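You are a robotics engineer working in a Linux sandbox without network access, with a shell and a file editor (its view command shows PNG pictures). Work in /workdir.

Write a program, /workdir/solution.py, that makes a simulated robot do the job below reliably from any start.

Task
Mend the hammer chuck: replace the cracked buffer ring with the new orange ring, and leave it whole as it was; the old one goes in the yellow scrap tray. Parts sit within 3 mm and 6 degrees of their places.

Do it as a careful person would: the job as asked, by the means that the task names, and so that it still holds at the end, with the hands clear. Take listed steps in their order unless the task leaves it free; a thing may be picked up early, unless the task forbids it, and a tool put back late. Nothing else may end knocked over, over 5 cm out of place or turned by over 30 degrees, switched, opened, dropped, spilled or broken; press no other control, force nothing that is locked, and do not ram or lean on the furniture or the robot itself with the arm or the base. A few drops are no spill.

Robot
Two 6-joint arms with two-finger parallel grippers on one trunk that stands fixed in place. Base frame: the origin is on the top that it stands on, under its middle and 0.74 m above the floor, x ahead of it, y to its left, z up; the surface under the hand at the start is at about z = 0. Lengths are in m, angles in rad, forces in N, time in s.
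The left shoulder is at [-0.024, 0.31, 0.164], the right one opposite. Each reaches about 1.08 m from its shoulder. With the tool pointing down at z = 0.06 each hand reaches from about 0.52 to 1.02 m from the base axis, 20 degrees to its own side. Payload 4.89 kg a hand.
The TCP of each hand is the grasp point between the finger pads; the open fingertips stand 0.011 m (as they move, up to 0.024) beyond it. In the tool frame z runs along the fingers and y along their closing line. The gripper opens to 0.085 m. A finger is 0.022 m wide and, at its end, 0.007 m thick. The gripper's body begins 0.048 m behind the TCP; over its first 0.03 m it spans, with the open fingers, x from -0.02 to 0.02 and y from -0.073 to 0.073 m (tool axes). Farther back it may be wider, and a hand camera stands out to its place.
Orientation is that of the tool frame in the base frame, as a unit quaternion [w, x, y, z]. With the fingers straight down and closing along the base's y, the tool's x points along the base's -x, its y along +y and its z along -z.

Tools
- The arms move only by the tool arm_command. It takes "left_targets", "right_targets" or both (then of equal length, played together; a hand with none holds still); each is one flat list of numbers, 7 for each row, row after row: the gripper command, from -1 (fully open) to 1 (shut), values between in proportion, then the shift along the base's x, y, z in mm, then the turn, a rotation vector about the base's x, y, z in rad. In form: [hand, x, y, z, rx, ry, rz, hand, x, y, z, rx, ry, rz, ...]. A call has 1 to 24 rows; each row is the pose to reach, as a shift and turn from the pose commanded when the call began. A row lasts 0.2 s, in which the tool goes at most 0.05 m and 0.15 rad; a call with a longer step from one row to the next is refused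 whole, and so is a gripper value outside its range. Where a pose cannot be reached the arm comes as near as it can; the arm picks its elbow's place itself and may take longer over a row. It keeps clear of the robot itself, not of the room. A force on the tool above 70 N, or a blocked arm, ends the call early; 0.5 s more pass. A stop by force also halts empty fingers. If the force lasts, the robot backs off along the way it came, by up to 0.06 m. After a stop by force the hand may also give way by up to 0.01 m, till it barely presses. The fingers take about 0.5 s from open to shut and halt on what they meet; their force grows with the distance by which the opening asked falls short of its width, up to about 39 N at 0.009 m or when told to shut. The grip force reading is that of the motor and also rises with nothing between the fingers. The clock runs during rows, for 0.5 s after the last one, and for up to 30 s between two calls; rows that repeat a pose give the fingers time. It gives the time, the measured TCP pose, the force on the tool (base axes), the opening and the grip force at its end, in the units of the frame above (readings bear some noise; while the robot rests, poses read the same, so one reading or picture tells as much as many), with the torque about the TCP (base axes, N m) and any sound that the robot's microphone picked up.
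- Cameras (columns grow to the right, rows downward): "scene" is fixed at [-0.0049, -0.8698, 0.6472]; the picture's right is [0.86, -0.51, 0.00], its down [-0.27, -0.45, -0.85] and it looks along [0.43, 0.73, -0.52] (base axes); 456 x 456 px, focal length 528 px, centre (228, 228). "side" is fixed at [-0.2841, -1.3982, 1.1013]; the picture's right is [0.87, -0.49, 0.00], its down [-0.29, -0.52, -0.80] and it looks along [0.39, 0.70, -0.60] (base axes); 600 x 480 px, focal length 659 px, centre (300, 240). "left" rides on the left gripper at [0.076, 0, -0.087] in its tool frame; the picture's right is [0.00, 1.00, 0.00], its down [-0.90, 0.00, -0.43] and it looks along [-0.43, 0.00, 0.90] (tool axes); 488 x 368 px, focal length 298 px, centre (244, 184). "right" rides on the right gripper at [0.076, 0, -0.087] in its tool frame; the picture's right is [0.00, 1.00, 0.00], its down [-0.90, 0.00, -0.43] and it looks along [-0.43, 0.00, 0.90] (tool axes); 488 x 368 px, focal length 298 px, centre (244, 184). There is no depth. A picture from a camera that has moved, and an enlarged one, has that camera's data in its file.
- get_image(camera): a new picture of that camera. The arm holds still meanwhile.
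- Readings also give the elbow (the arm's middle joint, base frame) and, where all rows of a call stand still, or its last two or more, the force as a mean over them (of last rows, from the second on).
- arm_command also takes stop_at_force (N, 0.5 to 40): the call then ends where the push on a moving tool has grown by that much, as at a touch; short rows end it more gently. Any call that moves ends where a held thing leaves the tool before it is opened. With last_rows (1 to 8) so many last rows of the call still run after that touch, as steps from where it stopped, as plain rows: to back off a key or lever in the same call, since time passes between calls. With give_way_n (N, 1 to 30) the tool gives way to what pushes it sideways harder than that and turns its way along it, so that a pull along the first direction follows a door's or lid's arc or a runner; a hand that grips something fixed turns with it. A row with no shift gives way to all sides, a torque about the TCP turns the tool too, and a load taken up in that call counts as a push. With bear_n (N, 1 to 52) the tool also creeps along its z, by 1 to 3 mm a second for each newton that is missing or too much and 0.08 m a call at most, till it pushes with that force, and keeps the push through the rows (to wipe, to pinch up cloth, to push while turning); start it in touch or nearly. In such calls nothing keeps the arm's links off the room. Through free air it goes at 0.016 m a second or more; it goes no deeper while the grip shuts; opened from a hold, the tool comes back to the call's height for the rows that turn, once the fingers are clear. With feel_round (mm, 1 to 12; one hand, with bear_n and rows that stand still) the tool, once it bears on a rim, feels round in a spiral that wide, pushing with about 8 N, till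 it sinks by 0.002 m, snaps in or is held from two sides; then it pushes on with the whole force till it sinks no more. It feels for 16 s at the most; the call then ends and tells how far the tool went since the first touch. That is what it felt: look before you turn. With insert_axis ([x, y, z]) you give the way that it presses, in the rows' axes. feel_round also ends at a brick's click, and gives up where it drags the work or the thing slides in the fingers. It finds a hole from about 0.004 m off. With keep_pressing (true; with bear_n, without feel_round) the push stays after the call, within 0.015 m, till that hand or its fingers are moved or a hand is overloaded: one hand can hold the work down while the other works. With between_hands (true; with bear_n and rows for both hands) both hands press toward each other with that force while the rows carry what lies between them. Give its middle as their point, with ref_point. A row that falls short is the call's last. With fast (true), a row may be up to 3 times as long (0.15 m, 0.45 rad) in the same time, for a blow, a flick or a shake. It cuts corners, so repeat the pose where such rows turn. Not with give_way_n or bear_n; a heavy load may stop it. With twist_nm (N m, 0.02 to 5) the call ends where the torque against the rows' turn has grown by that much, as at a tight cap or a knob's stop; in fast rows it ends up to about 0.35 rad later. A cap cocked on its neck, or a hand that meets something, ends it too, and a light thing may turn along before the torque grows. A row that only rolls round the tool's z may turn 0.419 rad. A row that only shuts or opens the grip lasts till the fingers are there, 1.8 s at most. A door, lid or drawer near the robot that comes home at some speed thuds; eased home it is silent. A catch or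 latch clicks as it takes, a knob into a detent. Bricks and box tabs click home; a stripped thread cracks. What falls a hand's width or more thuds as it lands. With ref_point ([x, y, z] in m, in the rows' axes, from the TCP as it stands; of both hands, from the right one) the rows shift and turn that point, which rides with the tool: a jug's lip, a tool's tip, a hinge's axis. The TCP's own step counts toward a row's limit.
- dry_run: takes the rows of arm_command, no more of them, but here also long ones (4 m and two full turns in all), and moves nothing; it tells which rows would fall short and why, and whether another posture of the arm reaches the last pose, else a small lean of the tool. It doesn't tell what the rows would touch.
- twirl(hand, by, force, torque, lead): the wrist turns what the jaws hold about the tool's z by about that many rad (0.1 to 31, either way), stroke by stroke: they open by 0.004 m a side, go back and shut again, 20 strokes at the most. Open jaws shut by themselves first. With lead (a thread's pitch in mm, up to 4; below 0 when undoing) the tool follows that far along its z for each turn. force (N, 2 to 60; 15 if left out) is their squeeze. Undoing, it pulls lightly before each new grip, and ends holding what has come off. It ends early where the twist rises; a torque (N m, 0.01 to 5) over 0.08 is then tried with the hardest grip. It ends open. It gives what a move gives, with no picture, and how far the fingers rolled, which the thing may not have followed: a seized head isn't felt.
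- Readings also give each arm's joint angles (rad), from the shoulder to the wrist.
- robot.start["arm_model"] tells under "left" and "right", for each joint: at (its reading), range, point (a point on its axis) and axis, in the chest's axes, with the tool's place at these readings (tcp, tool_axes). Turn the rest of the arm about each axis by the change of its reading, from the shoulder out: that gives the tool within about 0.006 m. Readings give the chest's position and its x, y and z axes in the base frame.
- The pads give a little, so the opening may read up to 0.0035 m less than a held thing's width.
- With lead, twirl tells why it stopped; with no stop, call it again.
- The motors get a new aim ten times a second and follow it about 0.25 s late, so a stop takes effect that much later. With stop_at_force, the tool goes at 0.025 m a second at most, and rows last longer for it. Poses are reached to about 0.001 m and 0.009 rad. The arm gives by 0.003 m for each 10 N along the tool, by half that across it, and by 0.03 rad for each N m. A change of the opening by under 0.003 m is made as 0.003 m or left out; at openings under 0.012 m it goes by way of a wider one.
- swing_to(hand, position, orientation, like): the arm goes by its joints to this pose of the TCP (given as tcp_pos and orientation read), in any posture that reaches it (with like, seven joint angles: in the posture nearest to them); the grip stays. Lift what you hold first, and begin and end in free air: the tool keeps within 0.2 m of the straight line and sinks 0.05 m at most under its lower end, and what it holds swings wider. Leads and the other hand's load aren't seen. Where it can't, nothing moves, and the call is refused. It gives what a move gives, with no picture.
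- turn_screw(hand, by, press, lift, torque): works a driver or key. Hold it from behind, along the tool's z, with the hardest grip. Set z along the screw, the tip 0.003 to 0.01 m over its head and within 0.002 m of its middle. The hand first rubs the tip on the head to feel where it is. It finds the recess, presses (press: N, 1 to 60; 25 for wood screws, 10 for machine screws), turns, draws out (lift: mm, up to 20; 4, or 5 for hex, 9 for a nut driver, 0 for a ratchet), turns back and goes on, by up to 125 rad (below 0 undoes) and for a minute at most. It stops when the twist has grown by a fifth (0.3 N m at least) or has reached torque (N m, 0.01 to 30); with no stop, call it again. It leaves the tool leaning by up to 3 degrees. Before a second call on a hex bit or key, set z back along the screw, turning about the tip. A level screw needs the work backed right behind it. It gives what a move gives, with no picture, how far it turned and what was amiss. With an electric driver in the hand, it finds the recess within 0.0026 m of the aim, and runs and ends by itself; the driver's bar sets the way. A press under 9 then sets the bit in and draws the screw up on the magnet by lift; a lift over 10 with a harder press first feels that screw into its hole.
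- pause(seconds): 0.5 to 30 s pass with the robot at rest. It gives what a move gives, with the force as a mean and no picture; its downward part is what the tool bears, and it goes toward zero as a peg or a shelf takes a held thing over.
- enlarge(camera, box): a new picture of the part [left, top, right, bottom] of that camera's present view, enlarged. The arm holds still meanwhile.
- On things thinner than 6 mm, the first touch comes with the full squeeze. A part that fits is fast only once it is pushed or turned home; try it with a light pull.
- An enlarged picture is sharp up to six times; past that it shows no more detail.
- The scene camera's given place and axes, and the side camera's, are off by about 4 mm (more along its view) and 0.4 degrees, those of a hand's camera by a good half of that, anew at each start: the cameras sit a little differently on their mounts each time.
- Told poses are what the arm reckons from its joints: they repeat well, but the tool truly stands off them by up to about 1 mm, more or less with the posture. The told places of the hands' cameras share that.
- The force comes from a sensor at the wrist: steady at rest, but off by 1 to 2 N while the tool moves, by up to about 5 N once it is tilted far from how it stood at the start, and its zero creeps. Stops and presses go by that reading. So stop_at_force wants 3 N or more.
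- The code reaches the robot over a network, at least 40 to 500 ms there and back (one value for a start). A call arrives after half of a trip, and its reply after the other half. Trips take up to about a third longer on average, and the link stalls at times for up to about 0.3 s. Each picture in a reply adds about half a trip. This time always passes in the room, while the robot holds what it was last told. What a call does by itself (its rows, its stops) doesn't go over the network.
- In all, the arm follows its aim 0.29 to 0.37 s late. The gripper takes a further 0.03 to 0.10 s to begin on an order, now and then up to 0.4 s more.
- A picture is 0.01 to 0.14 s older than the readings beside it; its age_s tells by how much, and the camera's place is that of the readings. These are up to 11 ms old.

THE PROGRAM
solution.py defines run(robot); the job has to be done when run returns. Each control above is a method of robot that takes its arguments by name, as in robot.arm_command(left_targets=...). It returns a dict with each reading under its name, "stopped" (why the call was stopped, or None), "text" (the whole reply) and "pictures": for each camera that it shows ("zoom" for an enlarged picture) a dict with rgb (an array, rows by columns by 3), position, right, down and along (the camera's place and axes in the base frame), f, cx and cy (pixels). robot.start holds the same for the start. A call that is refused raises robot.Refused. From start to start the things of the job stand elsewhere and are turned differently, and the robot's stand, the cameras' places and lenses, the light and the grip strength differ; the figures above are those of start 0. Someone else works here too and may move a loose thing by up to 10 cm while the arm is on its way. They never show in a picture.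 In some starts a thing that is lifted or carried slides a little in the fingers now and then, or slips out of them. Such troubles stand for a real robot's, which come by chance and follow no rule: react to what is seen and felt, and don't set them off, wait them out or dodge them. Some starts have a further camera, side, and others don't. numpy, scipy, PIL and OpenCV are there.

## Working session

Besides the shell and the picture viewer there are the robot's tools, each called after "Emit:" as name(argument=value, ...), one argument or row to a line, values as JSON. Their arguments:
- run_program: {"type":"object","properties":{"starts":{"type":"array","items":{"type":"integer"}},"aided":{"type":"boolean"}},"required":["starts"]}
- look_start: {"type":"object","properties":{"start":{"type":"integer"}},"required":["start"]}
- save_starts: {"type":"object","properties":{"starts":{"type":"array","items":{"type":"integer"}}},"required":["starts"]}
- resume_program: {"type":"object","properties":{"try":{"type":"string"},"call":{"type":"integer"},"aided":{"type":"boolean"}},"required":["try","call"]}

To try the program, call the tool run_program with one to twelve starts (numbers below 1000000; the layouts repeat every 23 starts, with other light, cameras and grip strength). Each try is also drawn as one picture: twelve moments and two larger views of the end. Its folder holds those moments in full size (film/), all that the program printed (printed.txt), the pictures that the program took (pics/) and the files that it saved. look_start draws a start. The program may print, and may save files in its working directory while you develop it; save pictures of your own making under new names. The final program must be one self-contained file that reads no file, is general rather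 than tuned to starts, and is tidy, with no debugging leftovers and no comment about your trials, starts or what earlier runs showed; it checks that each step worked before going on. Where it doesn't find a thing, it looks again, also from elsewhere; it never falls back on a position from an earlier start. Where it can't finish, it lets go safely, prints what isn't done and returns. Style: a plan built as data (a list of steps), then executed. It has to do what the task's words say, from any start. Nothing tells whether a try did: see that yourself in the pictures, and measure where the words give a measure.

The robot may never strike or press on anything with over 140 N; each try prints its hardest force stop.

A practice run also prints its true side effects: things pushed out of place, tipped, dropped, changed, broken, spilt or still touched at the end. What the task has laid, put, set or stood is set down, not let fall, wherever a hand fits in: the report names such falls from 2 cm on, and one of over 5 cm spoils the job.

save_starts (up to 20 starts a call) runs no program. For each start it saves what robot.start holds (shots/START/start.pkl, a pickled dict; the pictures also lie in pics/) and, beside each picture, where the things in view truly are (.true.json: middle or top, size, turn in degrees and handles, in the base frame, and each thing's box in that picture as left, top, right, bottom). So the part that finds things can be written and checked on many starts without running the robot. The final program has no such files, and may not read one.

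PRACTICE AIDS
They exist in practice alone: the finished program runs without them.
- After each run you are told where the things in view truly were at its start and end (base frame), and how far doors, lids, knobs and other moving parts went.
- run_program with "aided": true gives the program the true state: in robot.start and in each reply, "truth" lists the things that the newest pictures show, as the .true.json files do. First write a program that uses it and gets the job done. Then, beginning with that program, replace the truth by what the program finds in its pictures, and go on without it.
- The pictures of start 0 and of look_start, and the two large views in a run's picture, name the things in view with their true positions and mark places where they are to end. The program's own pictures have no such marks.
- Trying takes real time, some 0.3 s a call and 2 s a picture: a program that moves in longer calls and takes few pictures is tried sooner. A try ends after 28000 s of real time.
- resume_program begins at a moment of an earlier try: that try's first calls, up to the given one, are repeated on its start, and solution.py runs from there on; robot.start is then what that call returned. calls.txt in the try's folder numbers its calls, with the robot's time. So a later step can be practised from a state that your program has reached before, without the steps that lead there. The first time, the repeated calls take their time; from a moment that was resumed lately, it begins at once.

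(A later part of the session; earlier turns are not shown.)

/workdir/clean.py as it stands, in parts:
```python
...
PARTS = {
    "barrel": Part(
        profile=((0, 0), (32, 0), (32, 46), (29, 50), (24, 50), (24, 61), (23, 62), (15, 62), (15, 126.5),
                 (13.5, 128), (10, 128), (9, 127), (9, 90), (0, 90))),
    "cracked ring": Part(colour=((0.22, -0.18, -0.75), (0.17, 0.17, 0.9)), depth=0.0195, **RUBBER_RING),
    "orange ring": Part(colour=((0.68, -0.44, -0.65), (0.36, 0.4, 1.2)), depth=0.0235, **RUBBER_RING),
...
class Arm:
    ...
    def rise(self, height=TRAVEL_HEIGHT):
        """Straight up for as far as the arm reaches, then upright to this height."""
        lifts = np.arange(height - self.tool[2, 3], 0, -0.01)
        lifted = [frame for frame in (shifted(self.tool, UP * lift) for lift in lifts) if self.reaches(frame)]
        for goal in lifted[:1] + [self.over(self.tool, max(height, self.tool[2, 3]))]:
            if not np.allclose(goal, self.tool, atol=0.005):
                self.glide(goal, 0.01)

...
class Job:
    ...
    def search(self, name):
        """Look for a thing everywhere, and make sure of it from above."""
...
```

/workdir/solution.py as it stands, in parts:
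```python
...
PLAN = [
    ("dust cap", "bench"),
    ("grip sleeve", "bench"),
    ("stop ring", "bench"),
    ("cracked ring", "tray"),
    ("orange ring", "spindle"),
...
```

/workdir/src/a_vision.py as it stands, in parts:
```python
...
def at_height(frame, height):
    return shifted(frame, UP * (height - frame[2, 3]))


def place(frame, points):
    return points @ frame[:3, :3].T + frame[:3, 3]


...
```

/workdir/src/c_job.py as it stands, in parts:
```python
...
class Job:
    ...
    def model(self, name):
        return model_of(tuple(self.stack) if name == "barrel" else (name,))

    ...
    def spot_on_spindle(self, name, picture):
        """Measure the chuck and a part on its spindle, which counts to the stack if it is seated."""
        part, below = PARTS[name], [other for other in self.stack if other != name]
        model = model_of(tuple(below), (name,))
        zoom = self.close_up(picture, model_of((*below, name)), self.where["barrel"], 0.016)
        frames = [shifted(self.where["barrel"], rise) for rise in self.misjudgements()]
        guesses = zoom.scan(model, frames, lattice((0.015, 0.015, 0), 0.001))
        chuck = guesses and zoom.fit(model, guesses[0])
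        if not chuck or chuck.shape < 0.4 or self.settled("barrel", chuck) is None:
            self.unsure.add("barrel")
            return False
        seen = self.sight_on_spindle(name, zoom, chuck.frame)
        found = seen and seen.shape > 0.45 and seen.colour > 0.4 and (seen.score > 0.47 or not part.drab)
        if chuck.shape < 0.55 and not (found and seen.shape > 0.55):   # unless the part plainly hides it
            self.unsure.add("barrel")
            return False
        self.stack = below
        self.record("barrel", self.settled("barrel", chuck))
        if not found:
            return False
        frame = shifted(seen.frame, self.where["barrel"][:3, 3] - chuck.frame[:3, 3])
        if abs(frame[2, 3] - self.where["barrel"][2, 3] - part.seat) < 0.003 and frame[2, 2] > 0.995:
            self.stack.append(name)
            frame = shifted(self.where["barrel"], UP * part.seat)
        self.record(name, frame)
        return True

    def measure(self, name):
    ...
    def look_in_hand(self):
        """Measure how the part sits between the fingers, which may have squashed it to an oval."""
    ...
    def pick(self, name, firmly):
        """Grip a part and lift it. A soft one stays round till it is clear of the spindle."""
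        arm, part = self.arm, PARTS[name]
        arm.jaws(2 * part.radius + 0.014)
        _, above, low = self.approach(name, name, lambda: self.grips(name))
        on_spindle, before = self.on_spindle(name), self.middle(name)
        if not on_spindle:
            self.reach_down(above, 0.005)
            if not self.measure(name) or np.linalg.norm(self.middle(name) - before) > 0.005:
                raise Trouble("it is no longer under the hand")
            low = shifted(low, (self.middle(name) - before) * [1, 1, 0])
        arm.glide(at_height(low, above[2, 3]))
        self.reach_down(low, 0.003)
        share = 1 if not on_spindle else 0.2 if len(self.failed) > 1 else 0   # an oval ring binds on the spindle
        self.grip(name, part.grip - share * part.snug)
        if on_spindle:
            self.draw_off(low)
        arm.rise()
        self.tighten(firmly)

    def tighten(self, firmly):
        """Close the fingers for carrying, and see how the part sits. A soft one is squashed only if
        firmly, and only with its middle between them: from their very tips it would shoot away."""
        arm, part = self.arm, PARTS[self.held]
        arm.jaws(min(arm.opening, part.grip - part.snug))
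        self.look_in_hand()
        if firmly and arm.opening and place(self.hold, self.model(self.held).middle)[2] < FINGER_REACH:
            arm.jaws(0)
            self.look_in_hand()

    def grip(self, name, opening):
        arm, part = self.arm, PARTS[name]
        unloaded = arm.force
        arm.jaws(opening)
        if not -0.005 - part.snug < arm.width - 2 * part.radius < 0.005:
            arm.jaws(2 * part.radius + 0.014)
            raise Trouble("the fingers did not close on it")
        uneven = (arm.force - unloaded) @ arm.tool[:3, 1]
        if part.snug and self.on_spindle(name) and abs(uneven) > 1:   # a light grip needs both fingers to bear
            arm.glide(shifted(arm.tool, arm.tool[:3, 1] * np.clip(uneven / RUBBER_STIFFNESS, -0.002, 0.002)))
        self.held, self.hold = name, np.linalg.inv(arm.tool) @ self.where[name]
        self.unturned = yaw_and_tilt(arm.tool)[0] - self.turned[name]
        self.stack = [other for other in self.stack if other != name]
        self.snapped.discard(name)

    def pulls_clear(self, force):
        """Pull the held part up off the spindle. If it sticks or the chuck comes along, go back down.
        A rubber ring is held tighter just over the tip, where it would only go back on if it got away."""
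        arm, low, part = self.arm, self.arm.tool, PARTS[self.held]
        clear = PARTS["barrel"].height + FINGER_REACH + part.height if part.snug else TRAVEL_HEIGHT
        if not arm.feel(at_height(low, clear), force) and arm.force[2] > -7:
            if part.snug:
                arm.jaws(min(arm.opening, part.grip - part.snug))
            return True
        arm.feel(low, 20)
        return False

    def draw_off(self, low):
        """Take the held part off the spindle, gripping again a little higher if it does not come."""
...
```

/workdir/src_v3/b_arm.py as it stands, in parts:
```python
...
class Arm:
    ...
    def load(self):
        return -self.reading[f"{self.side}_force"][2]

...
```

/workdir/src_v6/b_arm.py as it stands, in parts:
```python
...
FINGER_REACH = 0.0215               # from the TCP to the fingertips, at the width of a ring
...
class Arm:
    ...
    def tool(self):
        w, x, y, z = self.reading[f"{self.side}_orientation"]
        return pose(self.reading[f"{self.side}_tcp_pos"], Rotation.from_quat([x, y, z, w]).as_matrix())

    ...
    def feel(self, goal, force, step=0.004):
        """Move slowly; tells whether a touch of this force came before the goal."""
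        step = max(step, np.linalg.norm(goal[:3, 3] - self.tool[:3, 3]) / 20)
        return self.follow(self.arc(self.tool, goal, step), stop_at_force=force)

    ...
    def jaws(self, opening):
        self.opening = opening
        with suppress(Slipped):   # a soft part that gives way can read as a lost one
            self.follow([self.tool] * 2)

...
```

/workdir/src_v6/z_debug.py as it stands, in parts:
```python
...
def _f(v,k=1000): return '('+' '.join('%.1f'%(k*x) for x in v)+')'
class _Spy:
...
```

```bash
cd /workdir && cat > exp10.py <<'EOF'
import pickle
def run(robot):
    now=robot.start
    class S: pass
    spy=_Spy(robot)
    spy.start=dict(pickle.load(open('/workdir/shots/95/start.pkl','rb')))
    side=min(('left','right'),key=lambda s:now[s+'_tcp_pos'][2])
    arm=Arm(spy,side); arm.reading=now; arm.opening=0.0468
    def show(tag):
        r=spy.get_image(camera=side); t=[t for t in r['truth'] if t['name']=='cracked buffer ring']
        s='%s z%.1f w%.1f gf%.1f F%s'%(tag,1000*arm.tool[2,3],1000*arm.width,arm.reading[side+'_grip_force'],arm.force)
        if t: s+=' ring in tool %s tilt %s'%(_f(place(np.linalg.inv(arm.tool),np.array(t[0]['centre']))),t[0]['tilt'])
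        print(s,(arm.reading['stopped'] or '')[:60])
    show('gripped')
    low=arm.tool
    try: arm.feel(at_height(low,0.128+FINGER_REACH+0.014),8)
    except Trouble as t: print(t)
    show('pulled')
    arm.jaws(0.0414); show('tight')
EOF
cat src/a_vision.py src/b_arm.py src/c_job.py src/z_debug.py exp10.py > solution.py
```

```text
(no output)
```

Emit:
resume_program(
  try="076_start113",
  call=133,
  aided=true,
)

```text
start 113: the program ran to its end; ended at 248 s after 5 calls; force stops 0; side effects: none; picture: runs/077_start113/film.png
truly, at the start (base frame, m): hammer nose barrel middle [0.334, -0.184, 0.064], turned -137.0 degrees; orange ring middle [0.258, -0.422, 0.007], turned -131.0 degrees; grey grip sleeve middle [0.334, -0.184, 0.083], turned -137.0 degrees; black dust cap middle [0.334, -0.184, 0.12], turned -137.0 degrees; scrap tray top [0.375, -0.337, 0.004], turned 12.0 degrees; tall black ring gear middle [0.326, -0.6, 0.01], turned -90.0 degrees; short bronze ring gear middle [0.416, -0.6, 0.007], turned -90.0 degrees; yellow scrap tray middle [0.375, -0.337, 0.015], turned 12.0 degrees; gearbox end cover middle [0.503, -0.6, 0.008], turned -90.0 degrees; upper drill shell middle [0.392, 0.118, 0.012], turned -90.0 degrees; hammer chuck leaflet middle [0.578, -0.189, 0.133], turned -92.0 degrees; gearbox housing middle [0.336, -0.72, 0.038], turned -90.0 degrees; large ball bearing middle [0.426, -0.73, 0.005], turned -90.0 degrees; drill battery middle [0.259, 0.165, 0.024], turned -90.0 degrees; grey terminal block middle [0.491, 0.215, 0.015], turned -90.0 degrees
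truly, at the end (base frame, m): hammer nose barrel middle [0.334, -0.184, 0.064], turned -137.0 degrees; orange ring middle [0.258, -0.422, 0.007], turned -131.0 degrees; bronze stop ring middle [0.409, -0.08, 0.005], turned -122.0 degrees; grey grip sleeve middle [0.214, -0.244, 0.025], turned -137.0 degrees; black dust cap middle [0.239, -0.1, 0.012], turned -137.0 degrees; cracked buffer ring middle [0.329, -0.184, 0.129], turned -135.0 degrees; scrap tray top [0.375, -0.337, 0.004], turned 12.0 degrees; yellow scrap tray middle [0.375, -0.337, 0.015], turned 12.0 degrees; hammer chuck leaflet middle [0.578, -0.189, 0.133], turned -92.0 degrees; upper drill shell middle [0.392, 0.118, 0.012], turned -90.0 degrees; drill battery middle [0.259, 0.165, 0.024], turned -90.0 degrees; tall black ring gear middle [0.326, -0.6, 0.01], turned -90.0 degrees
gripped z82.5 w48.0 gf2.5 F[ 3.  -0.4 -0.4] ring in tool (-1.6 0.5 13.5) tilt 1 
pulled z162.9 w47.2 gf0.7 F[ 0.7 -0.2 -1.2] ring in tool (-0.8 1.0 13.9) tilt 4 
tight z163.5 w41.3 gf0.0 F[ 0.5 -0.3 -0.9] ring in tool (-0.7 5.1 34.5) tilt 29 stopped in row 3 (left hand): the held thing left the tool;
```

Emit:
resume_program(
  try="076_start116",
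  call=123,
  aided=true,
)

```text
start 116: the program ran to its end; ended at 203 s after 5 calls; force stops 0; side effects: th old buffer is still touched; picture: runs/078_start116/film.png
truly, at the start (base frame, m): hammer nose barrel middle [0.205, -0.333, 0.064], turned -35.0 degrees; orange ring middle [0.399, -0.225, 0.007], turned 86.0 degrees; grey grip sleeve middle [0.205, -0.333, 0.083], turned -35.0 degrees; black dust cap middle [0.205, -0.333, 0.12], turned -35.0 degrees; scrap tray top [0.471, -0.37, 0.004], turned -90.0 degrees; hammer chuck leaflet middle [0.629, -0.239, 0.133], turned -90.0 degrees; tall black ring gear middle [0.326, -0.6, 0.01], turned -90.0 degrees; gearbox housing middle [0.336, -0.72, 0.038], turned -90.0 degrees; upper drill shell middle [0.392, 0.118, 0.012], turned -90.0 degrees; short bronze ring gear middle [0.416, -0.6, 0.007], turned -90.0 degrees; grey terminal block middle [0.491, 0.215, 0.015], turned -90.0 degrees; large ball bearing middle [0.426, -0.73, 0.005], turned -90.0 degrees; green control board middle [0.491, 0.275, 0.016], turned -90.0 degrees; cordless drill leaflet middle [0.637, 0.345, 0.133], turned -90.0 degrees
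truly, at the end (base frame, m): hammer nose barrel middle [0.205, -0.333, 0.064], turned -35.0 degrees; orange ring middle [0.399, -0.225, 0.007], turned 86.0 degrees; bronze stop ring middle [0.331, -0.361, 0.005], turned -65.0 degrees; grey grip sleeve middle [0.095, -0.255, 0.025], turned 10.0 degrees; black dust cap middle [0.28, -0.232, 0.012], turned -125.0 degrees; cracked buffer ring middle [0.205, -0.333, 0.143], turned -37.0 degrees; scrap tray top [0.471, -0.37, 0.004], turned -90.0 degrees; yellow scrap tray middle [0.471, -0.37, 0.015], turned -90.0 degrees; tall black ring gear middle [0.326, -0.6, 0.01], turned -90.0 degrees; gearbox housing middle [0.336, -0.72, 0.038], turned -90.0 degrees; short bronze ring gear middle [0.416, -0.6, 0.007], turned -90.0 degrees; gearbox end cover middle [0.503, -0.6, 0.008], turned -90.0 degrees; hammer chuck leaflet middle [0.629, -0.239, 0.133], turned -90.0 degrees
gripped z82.2 w47.6 gf2.2 F[ 0.8 -0.2  0.8] ring in tool (-0.7 0.1 13.2) tilt 0 
pulled z163.0 w47.6 gf1.0 F[-0.1 -0.1 -0.7] ring in tool (-0.9 0.2 18.0) tilt 1 
tight z162.7 w41.7 gf3.7 F[ 0.1 -0.1 -0.7] ring in tool (-0.9 0.2 19.7) tilt 1
```

Emit:
resume_program(
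  try="076_start117",
  call=134,
  aided=true,
)

```text
start 117: the program ran to its end; ended at 206 s after 5 calls; force stops 0; side effects: th old buffer is still touched; picture: runs/079_start117/film.png
truly, at the start (base frame, m): hammer nose barrel middle [0.417, -0.155, 0.064], turned -93.0 degrees; orange ring middle [0.347, -0.302, 0.007], turned 60.0 degrees; grey grip sleeve middle [0.417, -0.155, 0.083], turned -93.0 degrees; black dust cap middle [0.417, -0.155, 0.12], turned -93.0 degrees; scrap tray top [0.471, -0.37, 0.004], turned -90.0 degrees; yellow scrap tray middle [0.471, -0.37, 0.015], turned -90.0 degrees; short bronze ring gear middle [0.416, -0.6, 0.007], turned -90.0 degrees; tall black ring gear middle [0.326, -0.6, 0.01], turned -90.0 degrees; gearbox end cover middle [0.503, -0.6, 0.008], turned -90.0 degrees; gearbox housing middle [0.336, -0.72, 0.038], turned -90.0 degrees; large ball bearing middle [0.426, -0.73, 0.005], turned -90.0 degrees; upper drill shell middle [0.392, 0.118, 0.012], turned -90.0 degrees; hammer chuck leaflet middle [0.638, -0.232, 0.133], turned -91.0 degrees; drill battery middle [0.259, 0.165, 0.024], turned -90.0 degrees
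truly, at the end (base frame, m): hammer nose barrel middle [0.417, -0.155, 0.064], turned -93.0 degrees; orange ring middle [0.347, -0.302, 0.007], turned 60.0 degrees; bronze stop ring middle [0.3, -0.211, 0.005], turned -93.0 degrees; grey grip sleeve middle [0.385, -0.026, 0.025], turned -137.0 degrees; black dust cap middle [0.3, -0.106, 0.012], turned -138.0 degrees; cracked buffer ring middle [0.417, -0.155, 0.147], turned -94.0 degrees; scrap tray top [0.471, -0.37, 0.004], turned -90.0 degrees; hammer chuck leaflet middle [0.638, -0.232, 0.133], turned -91.0 degrees; yellow scrap tray middle [0.471, -0.37, 0.015], turned -90.0 degrees; upper drill shell middle [0.392, 0.118, 0.012], turned -90.0 degrees; green control board middle [0.491, 0.275, 0.016], turned -90.0 degrees; grey terminal block middle [0.491, 0.215, 0.015], turned -90.0 degrees; lower drill shell middle [0.337, 0.316, 0.018], turned -90.0 degrees; cordless drill leaflet middle [0.637, 0.345, 0.133], turned -90.0 degrees; blue capacitor middle [0.491, 0.33, 0.015], turned -90.0 degrees; drill battery middle [0.259, 0.165, 0.024], turned -90.0 degrees
gripped z81.1 w48.0 gf2.6 F[-0.4 -0.3  0.3] ring in tool (-0.6 0.1 12.1) tilt 1 
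pulled z163.9 w47.6 gf0.4 F[-0.6  0.4 -0.2] ring in tool (-1.0 -0.1 13.9) tilt 1 
tight z163.8 w39.2 gf5.8 F[-0.5  0.2  0. ] ring in tool (-1.0 -0.3 16.8) tilt 1
```

Emit:
resume_program(
  try="076_start119",
  call=130,
  aided=true,
)

```text
start 119: the program ran to its end; ended at 190 s after 5 calls; force stops 0; side effects: none; picture: runs/080_start119/film.png
truly, at the start (base frame, m): hammer nose barrel middle [0.291, -0.41, 0.064], turned -87.0 degrees; orange ring middle [0.293, -0.28, 0.007], turned -45.0 degrees; grey grip sleeve middle [0.291, -0.41, 0.083], turned -87.0 degrees; black dust cap middle [0.291, -0.41, 0.12], turned -87.0 degrees; scrap tray top [0.421, -0.47, 0.004], turned -90.0 degrees; tall black ring gear middle [0.276, -0.7, 0.01], turned -90.0 degrees; gearbox housing middle [0.286, -0.82, 0.038], turned -90.0 degrees; short bronze ring gear middle [0.366, -0.7, 0.007], turned -90.0 degrees; large ball bearing middle [0.376, -0.83, 0.005], turned -90.0 degrees; upper drill shell middle [0.342, 0.018, 0.012], turned -90.0 degrees; grey terminal block middle [0.441, 0.115, 0.015], turned -90.0 degrees; gearbox end cover middle [0.453, -0.7, 0.008], turned -90.0 degrees; cordless drill leaflet middle [0.587, 0.245, 0.133], turned -90.0 degrees; green control board middle [0.441, 0.175, 0.016], turned -90.0 degrees
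truly, at the end (base frame, m): hammer nose barrel middle [0.292, -0.41, 0.064], turned -87.0 degrees; orange ring middle [0.293, -0.28, 0.007], turned -45.0 degrees; bronze stop ring middle [0.21, -0.226, 0.005], turned -87.0 degrees; grey grip sleeve middle [0.394, -0.316, 0.025], turned -87.0 degrees; black dust cap middle [0.198, -0.319, 0.012], turned -176.0 degrees; cracked buffer ring middle [0.291, -0.41, 0.088], turned -83.0 degrees; scrap tray top [0.421, -0.47, 0.004], turned -90.0 degrees; yellow scrap tray middle [0.421, -0.47, 0.015], turned -90.0 degrees; hammer chuck leaflet middle [0.586, -0.348, 0.133], turned -88.0 degrees; tall black ring gear middle [0.276, -0.7, 0.01], turned -90.0 degrees; gearbox housing middle [0.286, -0.82, 0.038], turned -90.0 degrees; short bronze ring gear middle [0.366, -0.7, 0.007], turned -90.0 degrees; large ball bearing middle [0.376, -0.83, 0.005], turned -90.0 degrees; upper drill shell middle [0.342, 0.018, 0.012], turned -90.0 degrees
gripped z81.4 w47.6 gf1.6 F[0.9 1.9 1.2] ring in tool (0.0 0.1 12.4) tilt 0 
pulled z163.5 w47.2 gf0.0 F[-0.4  0.5 -0.4] ring in tool (-0.3 0.6 75.5) tilt 5 
tight z163.4 w41.2 gf0.0 F[-0.4  0.2 -0.5] ring in tool (-0.3 0.6 75.4) tilt 5
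```

```bash
cd /workdir && cat draw_log.py; python3 - <<'EOF'
import glob,re
for f in sorted(glob.glob('runs/0[4-7]*/log.txt')):
    L=open(f).read().split('\n')
    # first pick of the cracked ring
    idx=[i for i,l in enumerate(L) if l.startswith("pick ['cracked ring']")]
    if not idx: continue
    i=idx[0]
    moves=[l for l in L[max(0,i-60):i] if re.match(r'\s+#\d+ t',l)]
    k=[j for j,l in enumerate(moves) if "'stop_at_force': 8" in l and float(re.search(r'\(\S+ \S+ (\S+)\)',l).group(1))>150]
    if not k: continue
    seq=[re.search(r'w\S+ gf\S+',l).group(0)+('!' if 'left the tool' in l else '') for l in moves[k[-1]-1:]]
    print(f.split('/')[1],' | '.join(seq),'TROUBLE' if 'TROUBLE' in L[i] else '')
EOF
```

```text
import sys,re,glob
import numpy as np
rows=[]
for d in sorted(glob.glob('runs/*/log.txt')):
    n=int(d[5:8])
    if n<40: continue
    L=[l.rstrip() for l in open(d)]
    L=[l for l in L if not re.match(r'fit|   #\d+ (enlarge|get_image)|take_over',l)]
    for i,l in enumerate(L):
        if not l.startswith('pick') or 'ring' not in l or 'stop' in l: continue
        name='cracked' if 'cracked' in l else 'orange'
        ms=[re.search(r'#(\d+) t\d+ . \(\S+ \S+ (\S+)\) F \[(\S+), (\S+), (\S+)\] w(\S+) gf(\S+)',x) for x in L[max(0,i-9):i] if x.startswith('   #')]
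        ms=[m for m in ms if m]
        if not any(78<float(m[2])<90 and 44<float(m[6])<50 for m in ms): continue
        if 'TROUBLE' in l:
            nxt=[x for x in L[i:i+40] if x.startswith('spot') and name in x and 'True' in x][:1]
            rows.append((name,'BAD',d[5:-8],l.split('TROUBLE')[1][-14:],' | '.join('z%s w%s g%s'%(m[2],m[6],m[7]) for m in ms[-3:]),nxt and re.search(r'True (\(.*?\))',nxt[0])[1]))
        else:
            m=re.search(r'hold \(\S+ \S+ (\S+)\) lean (\S+)',L[i-1])
            if m: rows.append((name,'ok',float(m[1]),float(m[2]),float(ms[-2][6]),float(ms[-2][7])))
for name in('cracked','orange'):
    ok=np.array([r[2:] for r in rows if r[0]==name and r[1]=='ok'])
    print(name,len(ok),'hold z pct',np.percentile(ok[:,0],[5,25,50,75,90,97]).round(1),'|lean|',np.percentile(np.minimum(abs(ok[:,1]),180-abs(ok[:,1])),[50,75,90,97]).round(1))
    bad=[r for r in rows if r[0]==name and r[1]=='BAD']
    print(len(bad),'bad')
    for r in bad:
        if name=='cracked' or r[2][:3]=='071': print('  ',*r[2:])
040_start51 w47.5 gf2.2 | w47.5 gf1.3 | w47.5 gf1.3 | w28.8 gf29.9 
040_start54 w47.5 gf1.0 | w47.5 gf0.9 | w27.5 gf38.3 
040_start55 w48.0 gf2.5 | w47.2 gf1.0 | w47.2 gf0.8 | w28.0 gf34.3 
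040_start56 w47.6 gf3.0 | w46.8 gf0.4 | w46.8 gf1.3 | w28.4 gf32.8 
040_start57 w47.9 gf2.7 | w46.9 gf0.3 | w29.7 gf26.9 
040_start58 w47.5 gf2.5 | w46.7 gf0.4 | w46.7 gf0.7 | w28.5 gf32.9 
040_start59 w47.9 gf3.4 | w46.9 gf1.1 | w46.9 gf1.0 | w28.9 gf32.7 
040_start60 w47.9 gf2.9 | w47.3 gf0.7 | w29.0 gf28.2 
047_start63 w48.0 gf4.4 | w46.8 gf1.3 | w46.8 gf0.5 | w28.1 gf36.6 
047_start67 w48.0 gf3.2 | w47.2 gf0.3 | w27.6 gf39.7 
047_start68 w48.0 gf0.8 | w47.5 gf1.1 | w47.5 gf1.6 | w31.7 gf19.0 
047_start72 w47.5 gf2.1 | w47.2 gf1.2 | w28.1 gf34.8 
053_start28 w47.5 gf2.4 | w46.7 gf0.3 | w28.0 gf35.6 
053_start29 w47.6 gf1.4 | w46.8 gf0.1 | w0.0 gf16.0 TROUBLE
053_start30 w47.6 gf2.0 | w47.3 gf1.2 | w29.7 gf26.5 
053_start33 w47.5 gf2.0 | w47.3 gf1.4 | w29.3 gf29.7 
053_start36 w48.0 gf2.6 | w46.8 gf0.6 | w46.8 gf0.7 | w28.8 gf33.7 
058_start24 w47.6 gf1.2 | w46.9 gf0.2 | w29.2 gf29.8 
059_start2301 w47.6 gf1.8 | w46.7 gf0.0 | w46.7 gf0.0 | w0.0 gf21.6 TROUBLE
059_start24 w47.6 gf1.2 | w47.3 gf1.1 | w47.3 gf1.0 | w28.9 gf30.3 
059_start47 w47.5 gf1.6 | w47.1 gf0.4 | w28.9 gf31.4 
063_start1006 w48.1 gf3.1 | w47.2 gf1.4 | w28.4 gf34.1 
063_start1008 w47.5 gf2.7 | w46.7 gf0.6 | w27.5 gf38.7 
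063_start1039 w47.9 gf2.2 | w47.6 gf1.0 | w28.8 gf30.9 
063_start1054 w48.0 gf2.6 | w46.8 gf0.6 | w28.4 gf33.9 
063_start2304 w47.9 gf1.5 | w47.9 gf1.6 | w30.4 gf23.6 
063_start26 w47.5 gf1.9 | w47.3 gf1.2 | w28.3 gf31.8 
064_start1003 w48.0 gf4.5 | w46.8 gf0.8 | w27.6 gf40.3 
064_start1004 w48.1 gf2.6 | w46.7 gf0.8 | w29.7 gf27.2 
064_start1005 w47.6 gf1.8 | w46.9 gf1.0 | w30.1 gf23.8 
064_start1007 w47.7 gf2.6 | w46.7 gf0.2 | w46.7 gf0.1 | w28.0 gf38.8 
064_start1009 w47.9 gf2.8 | w47.3 gf0.8 | w47.3 gf0.5 | w29.0 gf28.7 
064_start1010 w48.0 gf3.3 | w46.8 gf0.3 | w46.8 gf0.4 | w28.5 gf35.0 
064_start1020 w47.7 gf1.2 | w47.1 gf0.9 | w31.5 gf18.2 
064_start1036 w47.7 gf2.7 | w47.1 gf0.6 | w47.1 gf0.3 | w30.9 gf20.6 
064_start1039 w47.9 gf2.7 | w47.3 gf1.2 | w47.3 gf1.0 | w29.1 gf28.5 
069_start103 w48.1 gf1.1 | w47.6 gf1.6 | w30.4 gf24.3 
069_start105 w48.1 gf2.2 | w46.8 gf0.7 | w29.9 gf26.3 
069_start106 w48.0 gf4.5 | w46.8 gf0.4 | w46.8 gf1.0 | w28.1 gf37.3 
069_start86 w47.6 gf2.4 | w47.2 gf1.5 | w29.3 gf28.7 
069_start88 w47.9 gf3.0 | w47.3 gf0.9 | w47.3 gf0.8 | w27.2 gf41.2 
069_start90 w48.0 gf0.8 | w47.6 gf0.3 | w47.6 gf0.7 | w32.0 gf18.5 
069_start98 w47.5 gf1.9 | w47.5 gf1.3 | w0.0 gf16.3! TROUBLE
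069_start99 w47.5 gf1.6 | w47.5 gf0.9 | w47.5 gf0.8 | w30.7 gf21.4 
070_start103 w48.1 gf1.6 | w47.6 gf0.6 | w47.6 gf0.4 | w30.4 gf24.1 
070_start105 w48.1 gf2.7 | w47.3 gf0.9 | w29.9 gf25.9 
070_start106 w48.0 gf3.4 | w46.8 gf0.9 | w28.1 gf35.8 
070_start88 w47.9 gf2.9 | w47.3 gf1.1 | w27.7 gf38.8 
070_start90 w48.0 gf1.0 | w47.6 gf0.3 | w47.6 gf0.6 | w32.4 gf17.6 
070_start98 w47.5 gf2.4 | w47.2 gf1.1 | w31.7 gf19.4 
070_start99 w47.5 gf0.3 | w47.5 gf0.7 | w30.7 gf21.6 
071_start103 w48.1 gf1.7 | w47.6 gf1.1 | w47.6 gf1.2 | w30.4 gf24.1 
071_start105 w48.1 gf2.9 | w46.8 gf0.1 | w46.8 gf0.3 | w29.9 gf25.9 
071_start106 w48.0 gf4.3 | w47.2 gf1.2 | w47.2 gf0.7 | w28.5 gf34.9 
071_start88 w47.9 gf3.3 | w47.3 gf1.5 | w27.7 gf39.9 
071_start90 w48.0 gf1.1 | w47.6 gf0.8 | w32.4 gf18.2 
071_start98 w47.5 gf1.8 | w47.2 gf0.0 | w0.0 gf18.1 TROUBLE
071_start99 w47.5 gf0.7 | w47.5 gf1.2 | w47.5 gf1.2 | w30.7 gf21.1 
072_start101 w47.7 gf3.2 | w46.7 gf0.9 | w41.3 gf4.4 | w28.2 gf35.2 
072_start104 w47.6 gf2.1 | w47.2 gf1.5 | w42.3 gf3.6 | w28.1 gf34.4 
072_start105 w48.1 gf2.7 | w47.3 gf0.3 | w47.3 gf0.6 | w42.4 gf3.1 | w29.6 gf26.6 
072_start87 w47.7 gf1.8 | w47.1 gf1.3 | w47.1 gf1.0 | w40.9 gf4.1 | w29.3 gf27.9 
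072_start95 w47.5 gf1.6 | w47.3 gf0.5 | w41.5 gf0.0! TROUBLE
072_start99 w47.5 gf0.9 | w47.5 gf1.4 | w41.3 gf4.2 
074_start95 w48.0 gf3.2 | w46.7 gf0.3 | w41.5 gf0.1! | w41.5 gf0.1 | w41.5 gf0.1 TROUBLE
```

```bash
cd /workdir && sed -i "s/    arm.jaws(0.0414); show('tight')/    arm.jaws(0); show('shut')/" exp10.py && cat src/a_vision.py src/b_arm.py src/c_job.py src/z_debug.py exp10.py > solution.py
```

```text
(no output)
```

Emit:
resume_program(
  try="076_start113",
  call=133,
  aided=true,
)

```text
start 113: the program ran to its end; ended at 249 s after 5 calls; force stops 0; side effects: th old buffer is still touched; picture: runs/081_start113/film.png
truly, at the start (base frame, m): hammer nose barrel middle [0.334, -0.184, 0.064], turned -137.0 degrees; orange ring middle [0.258, -0.422, 0.007], turned -131.0 degrees; grey grip sleeve middle [0.334, -0.184, 0.083], turned -137.0 degrees; black dust cap middle [0.334, -0.184, 0.12], turned -137.0 degrees; scrap tray top [0.375, -0.337, 0.004], turned 12.0 degrees; tall black ring gear middle [0.326, -0.6, 0.01], turned -90.0 degrees; short bronze ring gear middle [0.416, -0.6, 0.007], turned -90.0 degrees; yellow scrap tray middle [0.375, -0.337, 0.015], turned 12.0 degrees; gearbox end cover middle [0.503, -0.6, 0.008], turned -90.0 degrees; upper drill shell middle [0.392, 0.118, 0.012], turned -90.0 degrees; hammer chuck leaflet middle [0.578, -0.189, 0.133], turned -92.0 degrees; gearbox housing middle [0.336, -0.72, 0.038], turned -90.0 degrees; large ball bearing middle [0.426, -0.73, 0.005], turned -90.0 degrees; drill battery middle [0.259, 0.165, 0.024], turned -90.0 degrees; grey terminal block middle [0.491, 0.215, 0.015], turned -90.0 degrees
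truly, at the end (base frame, m): hammer nose barrel middle [0.334, -0.184, 0.064], turned -137.0 degrees; orange ring middle [0.258, -0.422, 0.007], turned -131.0 degrees; bronze stop ring middle [0.409, -0.08, 0.005], turned -122.0 degrees; grey grip sleeve middle [0.214, -0.244, 0.025], turned -137.0 degrees; black dust cap middle [0.239, -0.1, 0.012], turned -137.0 degrees; cracked buffer ring middle [0.333, -0.184, 0.147], turned -137.0 degrees; scrap tray top [0.375, -0.337, 0.004], turned 12.0 degrees; yellow scrap tray middle [0.375, -0.337, 0.015], turned 12.0 degrees; hammer chuck leaflet middle [0.578, -0.189, 0.133], turned -92.0 degrees; upper drill shell middle [0.392, 0.118, 0.012], turned -90.0 degrees; drill battery middle [0.259, 0.165, 0.024], turned -90.0 degrees; tall black ring gear middle [0.326, -0.6, 0.01], turned -90.0 degrees
gripped z82.5 w48.0 gf2.5 F[ 3.  -0.4 -0.4] ring in tool (-1.6 0.5 13.5) tilt 1 
pulled z163.0 w47.2 gf0.7 F[ 0.7 -0.3 -1.4] ring in tool (-0.5 0.9 14.0) tilt 1 
shut z162.6 w28.4 gf35.6 F[ 0.5 -0.1 -1.1] ring in tool (-0.5 0.9 15.6) tilt 1
```

```bash
cd /workdir && python3 - <<'EOF'
s=open('src/c_job.py').read()
def sub(old,new):
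    global s
    assert s.count(old)==1,old
    s=s.replace(old,new)
sub('''            self.draw_off(low)
        arm.rise()
        self.tighten(firmly)
''','''            self.draw_off(low)
        else:
            arm.rise()
        self.tighten(firmly)
''')
a=s.index('    def tighten(self, firmly):'); b=s.index('    def grip(self, name, opening):')
s=s[:a]+'''    def tighten(self, firmly):
        """Close the fingers for carrying, and see how the part sits. A soft one is squashed only if
        firmly, and only with its middle between them: from their very tips it would shoot away."""
        arm, part = self.arm, PARTS[self.held]
        if firmly and arm.opening:
            self.look_in_hand()
            if place(self.hold, self.model(self.held).middle)[2] < FINGER_REACH:
                arm.jaws(0)
        if arm.opening > part.grip - part.snug:
            arm.jaws(part.grip - part.snug)
        arm.rise()
        self.look_in_hand()

'''+s[b:]
sub('''        A rubber ring is held tighter just over the tip, where it would only go back on if it got away."""''',
    '''        A rubber ring stays just over the tip, where it has no way to fall till it is held tighter."""''')
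sub('''            if part.snug:
                arm.jaws(min(arm.opening, part.grip - part.snug))
            return True
''','''            return True
''')
open('src/c_job.py','w').write(s)
EOF
grep -n "def pulls_clear" -A10 src/c_job.py; python3 draw_log.py | grep "hold z"; ./build.sh
```

```text
573:    def pulls_clear(self, force):
574-        """Pull the held part up off the spindle. If it sticks or the chuck comes along, go back down.
575-        A rubber ring stays just over the tip, where it has no way to fall till it is held tighter."""
576-        arm, low, part = self.arm, self.arm.tool, PARTS[self.held]
577-        clear = PARTS["barrel"].height + FINGER_REACH + part.height if part.snug else TRAVEL_HEIGHT
578-        if not arm.feel(at_height(low, clear), force) and arm.force[2] > -7:
579-            return True
580-        arm.feel(low, 20)
581-        return False
582-
583-    def draw_off(self, low):
cracked 61 hold z pct [22.  23.5 26.  28.2 30.5 32.9] |lean| [1.6 3.5 4.9 7.2]
orange 76 hold z pct [27.5 28.7 30.  31.6 33.5 34.9] |lean| [0.9 3.  5.3 6.8]
1537 solution.py
```

```bash
cd /workdir && cat >> solution.py <<'EOF'
del PLAN[4:]
EOF
```

```text
(no output)
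```

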